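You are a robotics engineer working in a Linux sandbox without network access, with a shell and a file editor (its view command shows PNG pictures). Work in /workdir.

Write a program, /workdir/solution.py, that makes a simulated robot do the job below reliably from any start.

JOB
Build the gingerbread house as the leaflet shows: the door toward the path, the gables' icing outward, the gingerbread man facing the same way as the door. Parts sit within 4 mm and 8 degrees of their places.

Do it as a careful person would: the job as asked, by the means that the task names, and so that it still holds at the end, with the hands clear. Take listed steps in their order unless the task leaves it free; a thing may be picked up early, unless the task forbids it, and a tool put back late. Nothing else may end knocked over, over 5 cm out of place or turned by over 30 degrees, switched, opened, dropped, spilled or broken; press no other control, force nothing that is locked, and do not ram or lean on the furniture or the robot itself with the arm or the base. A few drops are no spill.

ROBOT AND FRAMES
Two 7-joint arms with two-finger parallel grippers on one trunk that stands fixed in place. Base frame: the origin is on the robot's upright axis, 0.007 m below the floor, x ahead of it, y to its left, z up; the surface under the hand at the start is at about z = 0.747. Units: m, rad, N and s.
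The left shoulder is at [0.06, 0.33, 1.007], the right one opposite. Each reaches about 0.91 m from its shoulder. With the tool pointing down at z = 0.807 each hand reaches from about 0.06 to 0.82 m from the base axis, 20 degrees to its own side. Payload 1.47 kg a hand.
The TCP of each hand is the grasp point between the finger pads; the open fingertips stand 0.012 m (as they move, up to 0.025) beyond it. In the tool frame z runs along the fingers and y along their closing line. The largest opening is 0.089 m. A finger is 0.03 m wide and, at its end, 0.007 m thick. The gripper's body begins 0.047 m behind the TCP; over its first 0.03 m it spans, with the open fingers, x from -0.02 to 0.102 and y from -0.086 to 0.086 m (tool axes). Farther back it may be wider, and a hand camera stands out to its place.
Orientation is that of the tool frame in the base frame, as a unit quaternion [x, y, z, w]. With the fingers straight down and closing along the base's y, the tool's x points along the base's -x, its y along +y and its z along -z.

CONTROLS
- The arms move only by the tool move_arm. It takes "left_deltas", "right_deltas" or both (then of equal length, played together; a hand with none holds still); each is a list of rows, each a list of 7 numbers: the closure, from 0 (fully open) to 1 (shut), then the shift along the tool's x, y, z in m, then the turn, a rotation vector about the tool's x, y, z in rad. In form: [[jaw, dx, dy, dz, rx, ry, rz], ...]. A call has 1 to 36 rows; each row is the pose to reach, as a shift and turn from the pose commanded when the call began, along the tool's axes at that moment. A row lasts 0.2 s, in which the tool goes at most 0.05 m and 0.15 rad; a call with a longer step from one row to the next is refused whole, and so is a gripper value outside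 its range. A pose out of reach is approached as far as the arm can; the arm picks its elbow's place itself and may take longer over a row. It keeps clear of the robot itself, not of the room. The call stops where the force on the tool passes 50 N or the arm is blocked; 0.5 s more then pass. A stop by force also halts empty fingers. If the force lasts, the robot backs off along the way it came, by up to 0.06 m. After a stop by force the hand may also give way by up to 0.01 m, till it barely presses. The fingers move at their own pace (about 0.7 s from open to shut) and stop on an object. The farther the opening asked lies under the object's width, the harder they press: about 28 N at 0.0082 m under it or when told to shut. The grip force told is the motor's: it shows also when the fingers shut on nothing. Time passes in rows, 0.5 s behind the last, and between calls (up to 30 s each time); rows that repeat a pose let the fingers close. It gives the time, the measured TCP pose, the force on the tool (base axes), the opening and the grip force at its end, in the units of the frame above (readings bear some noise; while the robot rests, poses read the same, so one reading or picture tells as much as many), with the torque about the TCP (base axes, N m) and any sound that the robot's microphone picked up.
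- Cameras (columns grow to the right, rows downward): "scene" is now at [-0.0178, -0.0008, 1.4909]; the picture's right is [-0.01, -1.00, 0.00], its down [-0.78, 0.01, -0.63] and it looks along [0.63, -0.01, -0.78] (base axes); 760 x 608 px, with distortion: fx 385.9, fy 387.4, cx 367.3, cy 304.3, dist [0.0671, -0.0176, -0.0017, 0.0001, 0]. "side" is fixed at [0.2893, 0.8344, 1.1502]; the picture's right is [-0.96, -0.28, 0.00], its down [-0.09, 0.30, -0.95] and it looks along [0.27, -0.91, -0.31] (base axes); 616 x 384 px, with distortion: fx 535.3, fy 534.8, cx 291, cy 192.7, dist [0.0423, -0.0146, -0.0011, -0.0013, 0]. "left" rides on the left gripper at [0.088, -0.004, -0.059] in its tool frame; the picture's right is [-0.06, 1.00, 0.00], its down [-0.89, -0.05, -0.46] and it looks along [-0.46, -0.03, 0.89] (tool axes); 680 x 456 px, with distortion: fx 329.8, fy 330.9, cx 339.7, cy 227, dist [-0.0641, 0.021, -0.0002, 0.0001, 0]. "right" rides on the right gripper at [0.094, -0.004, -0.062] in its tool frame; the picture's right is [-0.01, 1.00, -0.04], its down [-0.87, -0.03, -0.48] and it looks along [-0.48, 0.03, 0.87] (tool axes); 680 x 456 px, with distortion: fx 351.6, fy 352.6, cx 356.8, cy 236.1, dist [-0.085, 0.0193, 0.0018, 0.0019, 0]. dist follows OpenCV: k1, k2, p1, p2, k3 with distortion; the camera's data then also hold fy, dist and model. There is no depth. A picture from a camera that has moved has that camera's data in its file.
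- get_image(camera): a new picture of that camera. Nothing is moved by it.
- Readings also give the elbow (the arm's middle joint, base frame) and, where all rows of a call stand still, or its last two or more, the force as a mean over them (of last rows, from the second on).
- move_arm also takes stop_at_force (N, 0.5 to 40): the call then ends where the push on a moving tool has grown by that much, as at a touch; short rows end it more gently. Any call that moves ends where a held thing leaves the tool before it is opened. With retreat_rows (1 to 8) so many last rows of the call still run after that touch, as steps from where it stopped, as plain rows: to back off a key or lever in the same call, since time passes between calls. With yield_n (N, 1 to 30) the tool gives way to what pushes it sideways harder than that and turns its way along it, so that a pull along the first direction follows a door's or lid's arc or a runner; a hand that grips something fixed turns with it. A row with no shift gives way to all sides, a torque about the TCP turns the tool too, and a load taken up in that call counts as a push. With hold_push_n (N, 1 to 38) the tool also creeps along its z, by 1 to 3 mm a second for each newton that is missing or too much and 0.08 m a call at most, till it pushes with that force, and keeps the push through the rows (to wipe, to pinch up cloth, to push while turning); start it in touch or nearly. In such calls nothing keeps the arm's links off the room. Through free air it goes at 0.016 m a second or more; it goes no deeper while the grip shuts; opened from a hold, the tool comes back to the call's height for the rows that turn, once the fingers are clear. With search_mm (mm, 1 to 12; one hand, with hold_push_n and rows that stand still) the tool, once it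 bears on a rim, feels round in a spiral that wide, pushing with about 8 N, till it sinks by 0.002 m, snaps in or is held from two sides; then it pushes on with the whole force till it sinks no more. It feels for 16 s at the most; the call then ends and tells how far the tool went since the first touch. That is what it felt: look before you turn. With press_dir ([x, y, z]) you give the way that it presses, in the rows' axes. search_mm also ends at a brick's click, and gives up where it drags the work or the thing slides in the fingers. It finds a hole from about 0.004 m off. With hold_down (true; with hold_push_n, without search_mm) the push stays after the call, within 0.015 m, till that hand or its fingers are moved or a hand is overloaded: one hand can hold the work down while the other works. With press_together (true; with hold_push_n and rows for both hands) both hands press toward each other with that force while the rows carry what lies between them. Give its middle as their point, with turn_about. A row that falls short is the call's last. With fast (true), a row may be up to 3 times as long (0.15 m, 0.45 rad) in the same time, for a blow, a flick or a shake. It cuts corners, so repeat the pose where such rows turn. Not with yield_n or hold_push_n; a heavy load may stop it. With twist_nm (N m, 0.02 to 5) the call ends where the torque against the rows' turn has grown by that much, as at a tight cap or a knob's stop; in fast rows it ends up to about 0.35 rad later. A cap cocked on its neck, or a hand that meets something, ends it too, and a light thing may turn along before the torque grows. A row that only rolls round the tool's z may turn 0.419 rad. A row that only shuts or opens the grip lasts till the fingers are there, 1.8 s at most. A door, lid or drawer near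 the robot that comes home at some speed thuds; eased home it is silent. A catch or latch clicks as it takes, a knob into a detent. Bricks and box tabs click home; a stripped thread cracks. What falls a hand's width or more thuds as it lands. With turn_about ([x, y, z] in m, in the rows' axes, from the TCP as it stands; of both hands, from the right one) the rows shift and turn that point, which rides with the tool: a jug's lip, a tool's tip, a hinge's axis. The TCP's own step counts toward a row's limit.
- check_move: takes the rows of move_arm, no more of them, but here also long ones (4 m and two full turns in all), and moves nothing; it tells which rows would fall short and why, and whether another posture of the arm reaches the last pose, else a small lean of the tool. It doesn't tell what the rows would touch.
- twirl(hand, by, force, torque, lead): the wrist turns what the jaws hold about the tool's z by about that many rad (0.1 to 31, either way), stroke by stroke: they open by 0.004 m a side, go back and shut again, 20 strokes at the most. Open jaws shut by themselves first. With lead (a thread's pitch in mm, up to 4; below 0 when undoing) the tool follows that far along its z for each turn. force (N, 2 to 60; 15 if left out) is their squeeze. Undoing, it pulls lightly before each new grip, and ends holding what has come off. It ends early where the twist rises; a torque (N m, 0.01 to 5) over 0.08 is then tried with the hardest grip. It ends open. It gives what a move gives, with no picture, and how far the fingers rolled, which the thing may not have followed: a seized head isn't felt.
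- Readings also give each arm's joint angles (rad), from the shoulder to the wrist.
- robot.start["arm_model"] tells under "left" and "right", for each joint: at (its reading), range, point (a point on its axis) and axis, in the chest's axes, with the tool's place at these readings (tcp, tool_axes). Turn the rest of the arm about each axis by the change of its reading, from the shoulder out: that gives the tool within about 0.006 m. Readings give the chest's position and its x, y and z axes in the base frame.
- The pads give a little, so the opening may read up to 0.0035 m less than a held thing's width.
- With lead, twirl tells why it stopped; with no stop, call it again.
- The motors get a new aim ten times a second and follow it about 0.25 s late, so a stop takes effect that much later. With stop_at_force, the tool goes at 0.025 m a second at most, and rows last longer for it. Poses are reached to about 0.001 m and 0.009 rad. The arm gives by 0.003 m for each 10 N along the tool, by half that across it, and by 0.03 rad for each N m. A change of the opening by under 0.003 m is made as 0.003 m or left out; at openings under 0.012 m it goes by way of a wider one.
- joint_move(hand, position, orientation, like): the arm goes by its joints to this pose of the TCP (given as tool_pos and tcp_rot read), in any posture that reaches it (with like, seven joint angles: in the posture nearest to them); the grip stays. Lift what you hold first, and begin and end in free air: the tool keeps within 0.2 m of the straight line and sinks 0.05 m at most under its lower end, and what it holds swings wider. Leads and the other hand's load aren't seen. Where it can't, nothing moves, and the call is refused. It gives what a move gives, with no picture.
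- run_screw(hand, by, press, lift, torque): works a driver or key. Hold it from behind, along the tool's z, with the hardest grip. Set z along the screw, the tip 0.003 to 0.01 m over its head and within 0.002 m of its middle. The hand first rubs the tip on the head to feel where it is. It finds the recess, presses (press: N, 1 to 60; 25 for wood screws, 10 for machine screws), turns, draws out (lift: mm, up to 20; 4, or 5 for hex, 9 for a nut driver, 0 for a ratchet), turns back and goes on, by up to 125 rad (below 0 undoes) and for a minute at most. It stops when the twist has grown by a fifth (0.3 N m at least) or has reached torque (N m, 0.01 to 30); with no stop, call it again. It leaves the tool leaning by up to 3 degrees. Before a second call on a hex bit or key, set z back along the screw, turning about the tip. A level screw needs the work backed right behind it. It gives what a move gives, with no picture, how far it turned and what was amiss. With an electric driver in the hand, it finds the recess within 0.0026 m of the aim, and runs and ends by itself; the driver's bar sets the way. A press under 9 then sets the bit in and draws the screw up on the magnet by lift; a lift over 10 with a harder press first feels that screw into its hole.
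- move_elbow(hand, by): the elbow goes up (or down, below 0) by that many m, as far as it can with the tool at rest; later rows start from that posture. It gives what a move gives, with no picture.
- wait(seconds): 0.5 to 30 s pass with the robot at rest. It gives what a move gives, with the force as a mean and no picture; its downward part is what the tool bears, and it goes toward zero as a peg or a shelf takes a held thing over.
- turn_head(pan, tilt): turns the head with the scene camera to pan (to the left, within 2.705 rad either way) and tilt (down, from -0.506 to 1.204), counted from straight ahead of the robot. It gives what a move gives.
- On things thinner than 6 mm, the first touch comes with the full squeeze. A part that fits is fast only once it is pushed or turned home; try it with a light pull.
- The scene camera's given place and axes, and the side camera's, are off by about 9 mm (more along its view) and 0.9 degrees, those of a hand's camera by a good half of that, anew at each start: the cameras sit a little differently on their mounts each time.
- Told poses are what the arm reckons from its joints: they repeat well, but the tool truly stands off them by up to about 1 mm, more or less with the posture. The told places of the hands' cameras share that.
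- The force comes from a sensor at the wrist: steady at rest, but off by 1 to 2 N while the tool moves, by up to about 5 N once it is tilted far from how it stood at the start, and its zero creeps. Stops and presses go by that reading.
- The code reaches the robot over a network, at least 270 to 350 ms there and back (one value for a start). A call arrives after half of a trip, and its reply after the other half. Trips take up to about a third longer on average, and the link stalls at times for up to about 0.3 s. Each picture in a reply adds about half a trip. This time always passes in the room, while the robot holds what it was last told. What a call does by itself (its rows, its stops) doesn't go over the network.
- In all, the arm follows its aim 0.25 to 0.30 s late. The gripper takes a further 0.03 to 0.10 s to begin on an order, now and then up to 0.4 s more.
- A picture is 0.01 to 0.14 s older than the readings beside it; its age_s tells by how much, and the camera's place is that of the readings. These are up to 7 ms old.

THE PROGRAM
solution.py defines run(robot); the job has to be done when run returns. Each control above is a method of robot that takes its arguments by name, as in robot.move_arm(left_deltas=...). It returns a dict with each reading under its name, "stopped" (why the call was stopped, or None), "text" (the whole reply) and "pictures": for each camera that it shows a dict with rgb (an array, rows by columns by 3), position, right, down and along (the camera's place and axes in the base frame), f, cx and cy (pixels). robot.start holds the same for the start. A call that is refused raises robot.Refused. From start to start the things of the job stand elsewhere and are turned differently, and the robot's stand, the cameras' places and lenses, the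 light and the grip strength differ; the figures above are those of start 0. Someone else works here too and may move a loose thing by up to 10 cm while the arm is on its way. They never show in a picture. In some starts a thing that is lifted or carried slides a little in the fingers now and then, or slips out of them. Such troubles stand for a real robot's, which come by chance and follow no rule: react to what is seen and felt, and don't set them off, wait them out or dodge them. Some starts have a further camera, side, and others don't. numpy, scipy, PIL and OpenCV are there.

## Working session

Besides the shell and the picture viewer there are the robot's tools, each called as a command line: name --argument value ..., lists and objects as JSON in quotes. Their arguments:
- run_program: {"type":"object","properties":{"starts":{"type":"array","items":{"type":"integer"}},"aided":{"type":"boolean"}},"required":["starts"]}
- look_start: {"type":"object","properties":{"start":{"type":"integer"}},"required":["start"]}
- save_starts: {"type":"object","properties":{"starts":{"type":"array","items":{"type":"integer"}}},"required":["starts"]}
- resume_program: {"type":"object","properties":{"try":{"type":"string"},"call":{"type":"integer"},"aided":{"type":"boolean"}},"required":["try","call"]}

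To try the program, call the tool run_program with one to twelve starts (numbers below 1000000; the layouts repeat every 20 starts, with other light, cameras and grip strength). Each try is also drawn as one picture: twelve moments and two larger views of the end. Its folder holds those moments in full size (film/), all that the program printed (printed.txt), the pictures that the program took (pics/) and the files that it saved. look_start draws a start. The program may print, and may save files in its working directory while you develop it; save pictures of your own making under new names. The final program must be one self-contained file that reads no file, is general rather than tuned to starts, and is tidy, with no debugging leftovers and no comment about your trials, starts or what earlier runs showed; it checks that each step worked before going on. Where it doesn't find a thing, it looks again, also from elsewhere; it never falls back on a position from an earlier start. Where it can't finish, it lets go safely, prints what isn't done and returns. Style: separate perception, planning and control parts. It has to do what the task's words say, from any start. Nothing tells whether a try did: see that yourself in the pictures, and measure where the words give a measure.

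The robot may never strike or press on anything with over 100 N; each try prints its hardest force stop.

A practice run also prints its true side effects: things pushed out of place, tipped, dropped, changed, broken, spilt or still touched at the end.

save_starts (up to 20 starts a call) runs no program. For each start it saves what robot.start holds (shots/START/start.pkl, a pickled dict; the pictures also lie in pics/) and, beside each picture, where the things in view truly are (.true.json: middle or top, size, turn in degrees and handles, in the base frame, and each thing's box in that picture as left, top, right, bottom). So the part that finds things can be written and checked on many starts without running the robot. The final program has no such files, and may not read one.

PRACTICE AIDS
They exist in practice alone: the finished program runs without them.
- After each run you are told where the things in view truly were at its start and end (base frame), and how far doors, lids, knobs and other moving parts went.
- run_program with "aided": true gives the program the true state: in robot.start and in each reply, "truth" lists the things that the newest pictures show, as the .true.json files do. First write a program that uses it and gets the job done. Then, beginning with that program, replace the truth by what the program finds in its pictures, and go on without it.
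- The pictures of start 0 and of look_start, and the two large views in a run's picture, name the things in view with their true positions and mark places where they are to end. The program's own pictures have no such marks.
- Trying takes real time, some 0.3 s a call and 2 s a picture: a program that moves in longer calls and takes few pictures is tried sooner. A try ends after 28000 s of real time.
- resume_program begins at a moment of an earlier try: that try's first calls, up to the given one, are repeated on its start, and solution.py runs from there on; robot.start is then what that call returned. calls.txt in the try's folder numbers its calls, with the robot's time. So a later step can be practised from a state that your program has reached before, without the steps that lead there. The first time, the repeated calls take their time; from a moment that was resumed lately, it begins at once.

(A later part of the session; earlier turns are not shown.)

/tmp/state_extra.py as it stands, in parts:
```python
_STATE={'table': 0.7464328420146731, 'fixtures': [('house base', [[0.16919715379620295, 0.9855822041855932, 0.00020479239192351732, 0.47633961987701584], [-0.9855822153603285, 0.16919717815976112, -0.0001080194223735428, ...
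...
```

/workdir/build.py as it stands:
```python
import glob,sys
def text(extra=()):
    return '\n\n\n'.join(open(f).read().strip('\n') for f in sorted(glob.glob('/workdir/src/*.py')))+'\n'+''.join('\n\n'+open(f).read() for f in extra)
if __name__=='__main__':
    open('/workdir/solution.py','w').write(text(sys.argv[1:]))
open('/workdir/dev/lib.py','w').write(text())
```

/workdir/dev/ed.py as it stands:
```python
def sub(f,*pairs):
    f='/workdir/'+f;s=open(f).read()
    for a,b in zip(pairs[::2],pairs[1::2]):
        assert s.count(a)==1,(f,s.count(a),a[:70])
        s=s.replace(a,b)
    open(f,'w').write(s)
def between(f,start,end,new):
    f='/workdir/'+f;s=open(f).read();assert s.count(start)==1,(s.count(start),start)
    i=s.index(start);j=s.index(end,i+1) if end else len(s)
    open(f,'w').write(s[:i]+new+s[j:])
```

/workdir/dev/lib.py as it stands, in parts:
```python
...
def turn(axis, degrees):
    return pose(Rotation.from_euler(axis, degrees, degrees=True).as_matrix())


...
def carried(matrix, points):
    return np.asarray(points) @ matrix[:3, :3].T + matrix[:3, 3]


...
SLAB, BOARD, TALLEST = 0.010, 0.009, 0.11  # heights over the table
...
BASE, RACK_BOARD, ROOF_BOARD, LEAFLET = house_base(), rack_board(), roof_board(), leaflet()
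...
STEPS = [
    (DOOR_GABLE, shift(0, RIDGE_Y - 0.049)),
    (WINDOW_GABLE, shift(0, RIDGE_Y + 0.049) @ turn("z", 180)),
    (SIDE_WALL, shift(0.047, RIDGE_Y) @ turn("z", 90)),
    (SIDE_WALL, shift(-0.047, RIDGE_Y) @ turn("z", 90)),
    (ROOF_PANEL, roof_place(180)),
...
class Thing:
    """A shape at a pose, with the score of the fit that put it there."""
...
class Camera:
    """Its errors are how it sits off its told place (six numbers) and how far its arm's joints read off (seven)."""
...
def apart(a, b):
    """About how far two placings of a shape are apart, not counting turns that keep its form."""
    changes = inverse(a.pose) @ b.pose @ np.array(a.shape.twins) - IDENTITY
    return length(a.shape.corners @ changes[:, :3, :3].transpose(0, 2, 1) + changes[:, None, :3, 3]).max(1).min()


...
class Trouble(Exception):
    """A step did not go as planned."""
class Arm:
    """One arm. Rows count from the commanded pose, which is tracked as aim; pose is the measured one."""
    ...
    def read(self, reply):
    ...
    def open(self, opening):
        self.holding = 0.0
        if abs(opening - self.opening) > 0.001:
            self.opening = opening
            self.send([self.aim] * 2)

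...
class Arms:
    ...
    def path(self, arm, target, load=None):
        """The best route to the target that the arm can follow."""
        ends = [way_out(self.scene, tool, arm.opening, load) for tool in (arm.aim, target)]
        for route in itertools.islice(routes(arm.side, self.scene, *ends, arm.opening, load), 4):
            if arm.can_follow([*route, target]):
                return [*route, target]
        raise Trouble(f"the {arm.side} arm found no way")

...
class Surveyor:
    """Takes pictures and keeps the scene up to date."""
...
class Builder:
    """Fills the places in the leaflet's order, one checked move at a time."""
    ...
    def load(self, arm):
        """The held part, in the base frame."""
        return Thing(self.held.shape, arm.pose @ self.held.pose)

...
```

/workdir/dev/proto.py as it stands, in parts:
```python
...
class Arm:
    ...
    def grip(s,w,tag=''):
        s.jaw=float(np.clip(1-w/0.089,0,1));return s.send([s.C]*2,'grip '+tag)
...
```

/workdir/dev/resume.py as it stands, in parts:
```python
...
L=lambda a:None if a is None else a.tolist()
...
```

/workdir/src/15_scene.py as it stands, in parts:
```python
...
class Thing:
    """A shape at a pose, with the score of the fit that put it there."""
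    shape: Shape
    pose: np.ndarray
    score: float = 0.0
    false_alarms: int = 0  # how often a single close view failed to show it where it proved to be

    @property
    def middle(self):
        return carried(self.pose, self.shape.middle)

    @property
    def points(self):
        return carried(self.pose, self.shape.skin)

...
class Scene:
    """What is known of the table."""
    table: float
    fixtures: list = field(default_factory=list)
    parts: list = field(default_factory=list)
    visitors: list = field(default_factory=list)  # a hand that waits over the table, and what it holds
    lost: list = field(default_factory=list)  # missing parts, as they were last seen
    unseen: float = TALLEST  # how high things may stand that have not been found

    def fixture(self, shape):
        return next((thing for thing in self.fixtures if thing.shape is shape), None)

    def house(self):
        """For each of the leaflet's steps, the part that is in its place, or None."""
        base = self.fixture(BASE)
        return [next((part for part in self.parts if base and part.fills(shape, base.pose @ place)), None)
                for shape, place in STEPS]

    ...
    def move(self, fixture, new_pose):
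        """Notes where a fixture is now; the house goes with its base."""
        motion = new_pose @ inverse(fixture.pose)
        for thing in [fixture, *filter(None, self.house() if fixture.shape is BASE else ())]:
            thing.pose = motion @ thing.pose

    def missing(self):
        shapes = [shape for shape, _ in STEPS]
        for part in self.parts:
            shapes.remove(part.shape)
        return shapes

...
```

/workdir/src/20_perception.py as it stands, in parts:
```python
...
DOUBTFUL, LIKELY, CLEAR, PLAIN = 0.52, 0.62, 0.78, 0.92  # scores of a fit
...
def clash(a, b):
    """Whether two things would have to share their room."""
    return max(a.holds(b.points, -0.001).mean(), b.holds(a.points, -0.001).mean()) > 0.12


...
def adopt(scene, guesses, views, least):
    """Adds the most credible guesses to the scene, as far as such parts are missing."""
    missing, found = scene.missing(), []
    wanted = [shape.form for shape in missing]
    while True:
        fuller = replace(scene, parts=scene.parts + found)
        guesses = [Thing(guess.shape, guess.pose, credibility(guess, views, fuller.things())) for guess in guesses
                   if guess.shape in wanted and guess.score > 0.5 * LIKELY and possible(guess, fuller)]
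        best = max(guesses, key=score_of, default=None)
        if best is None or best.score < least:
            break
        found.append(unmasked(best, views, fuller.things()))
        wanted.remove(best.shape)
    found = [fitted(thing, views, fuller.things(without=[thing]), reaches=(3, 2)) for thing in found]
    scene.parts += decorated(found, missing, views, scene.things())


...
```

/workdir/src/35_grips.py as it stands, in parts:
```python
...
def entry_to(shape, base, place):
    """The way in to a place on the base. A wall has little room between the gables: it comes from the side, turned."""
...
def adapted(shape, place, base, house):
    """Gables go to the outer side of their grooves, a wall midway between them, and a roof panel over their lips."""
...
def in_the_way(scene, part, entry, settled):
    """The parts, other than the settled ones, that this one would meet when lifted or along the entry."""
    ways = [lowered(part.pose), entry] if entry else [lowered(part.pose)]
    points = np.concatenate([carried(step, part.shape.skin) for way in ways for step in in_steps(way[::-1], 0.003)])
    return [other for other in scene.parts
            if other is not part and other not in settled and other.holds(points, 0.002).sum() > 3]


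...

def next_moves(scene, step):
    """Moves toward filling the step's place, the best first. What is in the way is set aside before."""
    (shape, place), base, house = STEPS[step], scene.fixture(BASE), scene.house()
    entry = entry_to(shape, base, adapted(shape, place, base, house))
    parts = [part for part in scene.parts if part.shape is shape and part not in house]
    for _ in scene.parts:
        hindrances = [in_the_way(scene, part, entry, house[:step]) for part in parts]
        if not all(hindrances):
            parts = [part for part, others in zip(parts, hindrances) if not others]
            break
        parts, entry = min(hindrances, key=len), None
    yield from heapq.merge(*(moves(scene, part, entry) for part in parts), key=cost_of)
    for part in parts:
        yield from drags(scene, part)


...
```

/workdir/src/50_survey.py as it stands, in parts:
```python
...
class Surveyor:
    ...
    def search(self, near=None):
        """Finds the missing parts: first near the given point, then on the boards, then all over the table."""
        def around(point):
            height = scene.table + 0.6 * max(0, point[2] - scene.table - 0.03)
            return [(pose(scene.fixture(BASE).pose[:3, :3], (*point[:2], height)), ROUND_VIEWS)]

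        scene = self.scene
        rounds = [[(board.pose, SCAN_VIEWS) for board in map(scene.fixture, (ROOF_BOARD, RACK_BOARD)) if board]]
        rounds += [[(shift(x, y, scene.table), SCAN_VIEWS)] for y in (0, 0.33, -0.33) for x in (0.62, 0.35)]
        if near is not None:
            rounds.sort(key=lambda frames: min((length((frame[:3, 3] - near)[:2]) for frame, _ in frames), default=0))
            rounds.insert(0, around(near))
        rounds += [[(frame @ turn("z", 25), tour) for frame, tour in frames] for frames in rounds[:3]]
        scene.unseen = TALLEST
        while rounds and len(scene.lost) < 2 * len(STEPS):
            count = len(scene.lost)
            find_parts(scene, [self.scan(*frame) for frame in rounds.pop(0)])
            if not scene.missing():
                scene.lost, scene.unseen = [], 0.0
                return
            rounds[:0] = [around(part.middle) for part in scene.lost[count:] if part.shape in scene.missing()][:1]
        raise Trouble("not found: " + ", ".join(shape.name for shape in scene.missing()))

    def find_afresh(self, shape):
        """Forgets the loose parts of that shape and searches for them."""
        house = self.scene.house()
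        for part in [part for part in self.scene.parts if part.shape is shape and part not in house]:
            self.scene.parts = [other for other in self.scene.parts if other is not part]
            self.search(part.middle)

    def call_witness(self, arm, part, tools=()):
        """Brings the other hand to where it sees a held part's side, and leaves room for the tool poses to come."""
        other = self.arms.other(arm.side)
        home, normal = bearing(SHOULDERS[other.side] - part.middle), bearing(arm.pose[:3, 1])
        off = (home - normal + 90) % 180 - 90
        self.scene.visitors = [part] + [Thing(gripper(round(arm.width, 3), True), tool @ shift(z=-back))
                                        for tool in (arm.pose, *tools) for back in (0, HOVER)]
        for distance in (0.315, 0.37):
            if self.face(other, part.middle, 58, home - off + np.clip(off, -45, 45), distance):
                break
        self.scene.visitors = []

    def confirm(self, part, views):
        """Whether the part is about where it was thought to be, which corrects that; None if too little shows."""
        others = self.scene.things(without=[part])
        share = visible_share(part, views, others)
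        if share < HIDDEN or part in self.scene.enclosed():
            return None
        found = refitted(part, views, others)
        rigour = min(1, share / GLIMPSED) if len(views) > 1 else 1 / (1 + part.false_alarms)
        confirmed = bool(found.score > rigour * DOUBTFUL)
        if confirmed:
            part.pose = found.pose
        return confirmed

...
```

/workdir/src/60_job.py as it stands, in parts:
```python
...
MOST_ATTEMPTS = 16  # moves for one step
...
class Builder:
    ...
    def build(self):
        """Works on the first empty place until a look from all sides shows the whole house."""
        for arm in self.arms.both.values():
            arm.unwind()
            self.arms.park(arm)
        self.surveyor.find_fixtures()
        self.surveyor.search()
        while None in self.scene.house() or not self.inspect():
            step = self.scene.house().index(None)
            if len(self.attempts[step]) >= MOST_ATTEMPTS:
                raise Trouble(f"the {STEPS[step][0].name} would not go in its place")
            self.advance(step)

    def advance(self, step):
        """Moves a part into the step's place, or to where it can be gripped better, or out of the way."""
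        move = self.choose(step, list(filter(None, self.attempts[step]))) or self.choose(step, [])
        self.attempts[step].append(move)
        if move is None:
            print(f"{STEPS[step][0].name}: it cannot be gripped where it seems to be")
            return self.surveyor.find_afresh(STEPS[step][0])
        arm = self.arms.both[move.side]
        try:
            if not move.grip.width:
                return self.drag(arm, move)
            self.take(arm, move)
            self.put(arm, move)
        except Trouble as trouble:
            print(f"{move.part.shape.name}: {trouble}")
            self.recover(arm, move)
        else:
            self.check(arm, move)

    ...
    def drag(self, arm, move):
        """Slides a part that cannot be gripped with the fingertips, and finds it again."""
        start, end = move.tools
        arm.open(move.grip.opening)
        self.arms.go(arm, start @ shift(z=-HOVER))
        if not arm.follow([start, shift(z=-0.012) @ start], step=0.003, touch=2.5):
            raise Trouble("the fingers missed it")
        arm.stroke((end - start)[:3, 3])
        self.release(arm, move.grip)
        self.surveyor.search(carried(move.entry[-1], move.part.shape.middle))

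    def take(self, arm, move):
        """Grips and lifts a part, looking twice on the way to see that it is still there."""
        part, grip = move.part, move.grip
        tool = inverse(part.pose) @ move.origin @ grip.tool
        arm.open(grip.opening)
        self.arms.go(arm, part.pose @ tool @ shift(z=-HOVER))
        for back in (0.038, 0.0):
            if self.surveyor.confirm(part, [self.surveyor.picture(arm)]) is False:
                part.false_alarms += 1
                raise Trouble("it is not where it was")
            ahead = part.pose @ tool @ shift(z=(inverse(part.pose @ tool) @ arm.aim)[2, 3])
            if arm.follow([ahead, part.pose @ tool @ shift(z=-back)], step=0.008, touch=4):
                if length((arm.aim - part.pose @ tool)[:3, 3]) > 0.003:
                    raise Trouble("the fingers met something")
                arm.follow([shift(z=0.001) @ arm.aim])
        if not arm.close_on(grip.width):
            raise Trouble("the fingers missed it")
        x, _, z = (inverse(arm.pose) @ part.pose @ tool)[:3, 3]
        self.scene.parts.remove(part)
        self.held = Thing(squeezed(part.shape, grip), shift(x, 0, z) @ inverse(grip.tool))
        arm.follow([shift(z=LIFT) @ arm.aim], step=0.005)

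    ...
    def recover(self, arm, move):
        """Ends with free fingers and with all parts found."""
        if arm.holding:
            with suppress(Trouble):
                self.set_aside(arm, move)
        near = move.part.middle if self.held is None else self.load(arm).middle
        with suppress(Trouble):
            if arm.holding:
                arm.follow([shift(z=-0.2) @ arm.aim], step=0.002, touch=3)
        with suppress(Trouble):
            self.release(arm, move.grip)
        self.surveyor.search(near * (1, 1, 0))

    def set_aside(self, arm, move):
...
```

```bash
cd /workdir; cat > /tmp/e3.py <<'EOF'
import sys;sys.path.insert(0,'/workdir/dev')
from ed import *
sub('src/15_scene.py',
'    false_alarms: int = 0  # how often a single close view failed to show it where it proved to be\n',
'    failures: int = 0  # how often it could not be taken where it seemed to be\n',
'    unseen: float = TALLEST','    doubted: list = field(default_factory=list)  # sightings of parts that the fingers did not bear out\n    unseen: float = TALLEST')
sub('src/20_perception.py',
'''    """Adds the most credible guesses to the scene, as far as such parts are missing."""
''','''    """Adds the most credible guesses to the scene, as far as such parts are missing."""
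    def trusted(guess):
        return guess.score > PLAIN or not any(clash(guess, other) for other in scene.doubted)

''','''        best = max(guesses, key=score_of, default=None)
        if best is None or best.score < least:''','''        best = max(filter(trusted, guesses), key=score_of, default=None)
        if best is None or best.score < least:''')
between('src/35_grips.py','def next_moves(scene, step):','    yield from heapq.merge(','''def next_parts(scene, step):
    """The parts that could fill the step's place, and its entry; or else parts to set aside before, and None."""
    (shape, place), base, house = STEPS[step], scene.fixture(BASE), scene.house()
    entry = entry_to(shape, base, adapted(shape, place, base, house))
    parts = [part for part in scene.parts if part.shape is shape and part not in house]
    for _ in scene.parts:
        hindrances = [in_the_way(scene, part, entry, house[:step]) for part in parts]
        if not all(hindrances):
            return [part for part, others in zip(parts, hindrances) if not others], entry
        parts, entry = min(hindrances, key=len), None
    return parts, entry


def next_moves(scene, step):
    """Moves toward filling the step's place, the best first."""
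    parts, entry = next_parts(scene, step)
''')
f='src/50_survey.py'
sub(f,'''        rounds += [[(frame @ turn("z", 25), tour) for frame, tour in frames] for frames in rounds[:3]]
''','''        second_looks = [[(frame @ turn("z", 25), tour) for frame, tour in frames] for frames in rounds[:3]]
        rounds += second_looks
''','''            count = len(scene.lost)
''','''            if len(rounds) <= len(second_looks):  # nothing better has turned up
                scene.doubted = []
            count = len(scene.lost)
''','part.false_alarms','part.failures')
between(f,'    def find_afresh(self, shape):','    def call_witness','''    def find_afresh(self, part):
        """Searches for a part that cannot be taken where it seems to be; a faint sight of it there has to wait."""
        self.scene.parts = [other for other in self.scene.parts if other is not part]
        self.scene.doubted.append(part)
        self.search(part.middle)

''')
f='src/60_job.py'
sub(f,'                part.false_alarms += 1\n','',
'''            if len(self.attempts[step]) >= MOST_ATTEMPTS:''','''            if len(self.attempts[step]) >= MOST_ATTEMPTS or self.attempts[step].count(None) > 3:''',
'''            return self.surveyor.find_afresh(STEPS[step][0])
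''','''            for part in next_parts(self.scene, step)[0]:
                self.surveyor.find_afresh(part)
            return
''','''            if not move.grip.width:
                return self.drag(arm, move)
''','''            if not move.grip.width:
                self.drag(arm, move)
                return
''',
'''        """Ends with free fingers and with all parts found."""
''','''        """Ends with free fingers and with all parts found."""
        move.part.failures += self.held is None
''','''        self.surveyor.search(near * (1, 1, 0))
''','''        if move.part.failures > 1:
            self.surveyor.find_afresh(move.part)
        else:
            self.surveyor.search(near * (1, 1, 0))
''')
EOF
python3 /tmp/e3.py; python3 build.py dev/trace.py; python3 dev/lint.py; cat dev/resume.py; grep -n "" runs/040_start205/calls.txt | sed -n '428,433p' | cut -c1-150
```

```text
unknown attrs {'joint_move', 'get_image', 'check_move', 'turn_head', 'Refused', 'move_arm'}
unknown names set()
unused {'_', 'run'}
long []
"""python3 dev/resume.py RUN N [extras]: builds a dev solution that starts from the plan snapshot at call N."""
import sys,pickle,base64,zlib,subprocess
run,n=sys.argv[1],int(sys.argv[2]);r=pickle.load(open(f'/workdir/runs/{run}/rec.pkl','rb'))
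x=next(s for s in r['snaps'] if s['kind']=='plan' and s['n']==n)
call=max(c[0] for c in r['rec'] if c[0]<=n and c[1] in('move_arm','joint_move'))
L=lambda a:None if a is None else a.tolist()
state=dict(table=float(x['table']),fixtures=[(k,L(P)) for k,P in x['fixtures']],parts=[(k,L(P)) for k,P in x['parts']],cams={k:(L(a),L(b)) for k,(a,b) in r['cams'].items()},mounts={k:L(v) for k,v in r['mounts'].items()})
open('/tmp/state_extra.py','w').write('_STATE=%r\n'%state+'''
_N={s.name:s for s in (BASE,RACK_BOARD,ROOF_BOARD,LEAFLET,*(s for s,_ in STEPS))}
def _init(s,robot,scene,arms):
    s.robot,s.scene,s.arms=robot,scene,arms
    s.cameras={k:Camera(np.array(a),None if b is None else np.float32(b)) for k,(a,b) in _STATE['cams'].items()};s.mounts={k:np.array(v) for k,v in _STATE['mounts'].items()}
    scene.table,scene.unseen=_STATE['table'],0.0
    scene.fixtures=[Thing(_N[k],np.array(P)) for k,P in _STATE['fixtures']];scene.parts=[Thing(_N[k],np.array(P)) for k,P in _STATE['parts']]
    for a in arms.both.values(): a.opening=round(a.width,3)
Surveyor.__init__=_init;Surveyor.find_fixtures=lambda s:None;Arm.unwind=lambda s:None
@_wrap(Surveyor,'search')
def _(f,s,near=None):
    if near is not None: f(s,near)
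''')
subprocess.run(['python3','/workdir/build.py','/workdir/dev/trace.py','/tmp/state_extra.py',*sys.argv[3:]])
calls=[c for c in r['rec'] if c[0]<=call]
print('my call',call,'of kind',calls[-1][1],'time',calls[-1][3]['time'])
428:428 983.6 s check_move
429:429 989.1 s move_arm
430:430 989.5 s get_image
431:431 1009.2 s check_move
432:432 1011.0 s move_arm
433:433 1011.5 s check_move
```

```bash
cd /workdir; cat > /tmp/e4.py <<'EOF'
import sys;sys.path.insert(0,'/workdir/dev')
from ed import *
sub('src/60_job.py','''        self.surveyor.search(carried(move.entry[-1], move.part.shape.middle))
''','''        self.surveyor.search(carried(move.entry[-1], move.part.shape.middle))
        if move.part in self.scene.parts and apart(move.part, Thing(move.part.shape, move.origin)) < 0.005:
            raise Trouble("it did not slide")
''')
sub('dev/resume.py',"cams={k:(L(a),L(b)) for k,(a,b) in r['cams'].items()},mounts={k:L(v) for k,v in r['mounts'].items()})","cams={k:[L(a) for a in v] for k,v in r['cams'].items()})",
"""    s.cameras={k:Camera(np.array(a),None if b is None else np.float32(b)) for k,(a,b) in _STATE['cams'].items()};s.mounts={k:np.array(v) for k,v in _STATE['mounts'].items()}
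""","""    s.head_camera=Camera()
    for k,a in arms.both.items():
        m,e,w=_STATE['cams'][k];a.camera=Camera(np.array(m),np.array(e),np.float32(w));a.read(robot.start);a.aim=a.pose
""")
EOF
python3 /tmp/e4.py; python3 dev/resume.py 040_start205 430; python3 dev/lint.py; python3 -c "import solution"
```

```text
my call 429 of kind move_arm time 989.1
unknown attrs {'check_move', 'Refused', 'get_image', 'joint_move', 'turn_head', 'move_arm'}
unknown names set()
unused {'run', '_'}
long []
```

resume_program --try "040_start205" --call 429 --aided true

```text
start 205: the program crashed; ended at 989 s after 0 calls; force stops 0; side effects: none; picture: runs/041_start205/film.png
truly, at the start (base frame, m): house base middle [0.48, 0.036, 0.749], turned -80.0 degrees; door gable middle [0.51, 0.266, 0.798], turned 96.0 degrees; window gable middle [0.445, 0.259, 0.798], turned 96.0 degrees; side wall middle [0.334, 0.246, 0.78], turned 96.0 degrees; roof panel middle [0.366, -0.233, 0.759], turned 6.0 degrees; side wall middle [0.388, 0.253, 0.78], turned 96.0 degrees; roof panel middle [0.502, -0.195, 0.759], turned -108.0 degrees; gingerbread chimney middle [0.285, -0.335, 0.753], turned -175.0 degrees; gingerbread tree middle [0.286, 0.199, 0.783], turned -84.0 degrees; gingerbread man middle [0.295, 0.284, 0.78], turned -85.0 degrees; peppermint stick middle [0.428, -0.31, 0.773], turned -159.0 degrees; peppermint stick middle [0.507, -0.292, 0.773], turned 121.0 degrees; gingerbread board middle [0.396, 0.253, 0.747], turned -84.0 degrees; roof board middle [0.441, -0.231, 0.748], turned -84.0 degrees; gingerbread leaflet middle [0.744, 0.022, 0.869], turned -79.0 degrees
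truly, at the end (base frame, m): house base middle [0.48, 0.036, 0.749], turned -80.0 degrees; door gable middle [0.462, 0.033, 0.799], turned -80.0 degrees; window gable middle [0.558, 0.05, 0.799], turned 100.0 degrees; side wall middle [0.502, 0.087, 0.781], turned 10.0 degrees; roof panel middle [0.504, 0.079, 0.842], turned -80.0 degrees; side wall middle [0.518, -0.004, 0.781], turned -170.0 degrees; roof panel middle [0.549, -0.208, 0.76], turned -150.0 degrees; gingerbread chimney middle [0.285, -0.335, 0.753], turned -175.0 degrees; gingerbread tree middle [0.286, 0.199, 0.783], turned -84.0 degrees; gingerbread man middle [0.295, 0.284, 0.78], turned -85.0 degrees; peppermint stick middle [0.428, -0.31, 0.773], turned -159.0 degrees; peppermint stick middle [0.507, -0.292, 0.773], turned 121.0 degrees; gingerbread board middle [0.396, 0.253, 0.747], turned -84.0 degrees; gingerbread leaflet middle [0.744, 0.022, 0.869], turned -79.0 degrees; roof board middle [0.441, -0.231, 0.748], turned -84.0 degrees
(r)
         ~~~~^^^
  File "solution.py", line 2408, in run
    builder = Builder(robot)
  File "solution.py", line 2186, in __init__
    self.arms = Arms(robot, self.scene)
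                ~~~~^^^^^^^^^^^^^^^^^^^
  File "solution.py", line 1948, in __init__
    self.both = {side: Arm(robot, side) for side in SHOULDERS}
                       ~~~^^^^^^^^^^^^^
  File "solution.py", line 1823, in __init__
    self.camera.mount = inverse(self.pose) @ camera_pose(robot.start["pictures"][side])
                                                         ~~~~~~~~~~~~~~~~~~~~~~~^^^^^^
KeyError: 'left'

Traceback (most recent call last):
  File "solution.py", line 2524, in run
    log('END real %.0f waiting %.0f pics %d'%(_time.time()-t,_S['wait'],len(_PICS)));open('log.txt','w').write('\n'.join(_LOG)+'\n');sv=_S['b'].surveyor
                                                                                                                                        ^^^^^^^^^^^^^^^^
AttributeError: 'NoneType' object has no attribute 'surveyor'
```

```bash
cd /workdir; python3 - <<'EOF'
import sys;sys.path.insert(0,'/workdir/dev')
from ed import *
sub('dev/resume.py',"Surveyor.__init__=_init;","""def _arm(s,robot,side): s.robot,s.side,s.model,s.holding=robot,side,robot.start['arm_model'][side],0.0
Arm.__init__=_arm;Surveyor.__init__=_init;""")
EOF
python3 dev/resume.py 040_start205 430; python3 - <<'EOF'
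import pickle,solution as S
class R: start=pickle.load(open('/workdir/shots/0/start.pkl','rb'));Refused=KeyError
b=S.Builder(R);print([p and p.shape.name for p in b.scene.house()], [p.middle for p in S.next_parts(b.scene,5)[0]])
EOF
```

```text
my call 429 of kind move_arm time 989.1
['door gable', 'window gable', 'side wall', 'side wall', 'roof panel', None, None, None, None, None, None] [array([0.6, 0.1, 0.7])]
```

resume_program --try "040_start205" --call 429 --aided true

```text
start 205: the program ran to its end; ended at 1971 s after 403 calls; force stops 0; side effects: none; picture: runs/042_start205/film.png
truly, at the start (base frame, m): house base middle [0.48, 0.036, 0.749], turned -80.0 degrees; door gable middle [0.51, 0.266, 0.798], turned 96.0 degrees; window gable middle [0.445, 0.259, 0.798], turned 96.0 degrees; side wall middle [0.334, 0.246, 0.78], turned 96.0 degrees; roof panel middle [0.366, -0.233, 0.759], turned 6.0 degrees; side wall middle [0.388, 0.253, 0.78], turned 96.0 degrees; roof panel middle [0.502, -0.195, 0.759], turned -108.0 degrees; gingerbread chimney middle [0.285, -0.335, 0.753], turned -175.0 degrees; gingerbread tree middle [0.286, 0.199, 0.783], turned -84.0 degrees; gingerbread man middle [0.295, 0.284, 0.78], turned -85.0 degrees; peppermint stick middle [0.428, -0.31, 0.773], turned -159.0 degrees; peppermint stick middle [0.507, -0.292, 0.773], turned 121.0 degrees; gingerbread board middle [0.396, 0.253, 0.747], turned -84.0 degrees; roof board middle [0.441, -0.231, 0.748], turned -84.0 degrees; gingerbread leaflet middle [0.744, 0.022, 0.869], turned -79.0 degrees
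truly, at the end (base frame, m): house base middle [0.48, 0.036, 0.749], turned -80.0 degrees; door gable middle [0.462, 0.033, 0.799], turned -80.0 degrees; window gable middle [0.558, 0.05, 0.799], turned 100.0 degrees; side wall middle [0.501, 0.087, 0.781], turned 10.0 degrees; roof panel middle [0.504, 0.079, 0.842], turned -80.0 degrees; side wall middle [0.517, -0.004, 0.781], turned -170.0 degrees; roof panel middle [0.517, 0.004, 0.842], turned 100.0 degrees; gingerbread chimney middle [0.51, 0.041, 0.873], turned -80.0 degrees; gingerbread tree middle [0.435, 0.122, 0.784], turned 100.0 degrees; gingerbread man middle [0.466, -0.059, 0.781], turned -80.0 degrees; peppermint stick middle [0.403, 0.06, 0.774], turned 81.0 degrees; peppermint stick middle [0.415, -0.011, 0.774], turned -47.0 degrees; gingerbread board middle [0.396, 0.253, 0.747], turned -84.0 degrees; roof board middle [0.441, -0.231, 0.748], turned -84.0 degrees
roof panel: the fingers missed it
roof panel: the fingers missed it
The gingerbread house is built.
```

```bash
cd /workdir; python3 build.py dev/trace.py; python3 dev/lint.py; python3 -c "import solution"
```

```text
unknown attrs {'get_image', 'turn_head', 'Refused', 'move_arm', 'joint_move', 'check_move'}
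unknown names set()
unused {'_', 'run'}
long []
```

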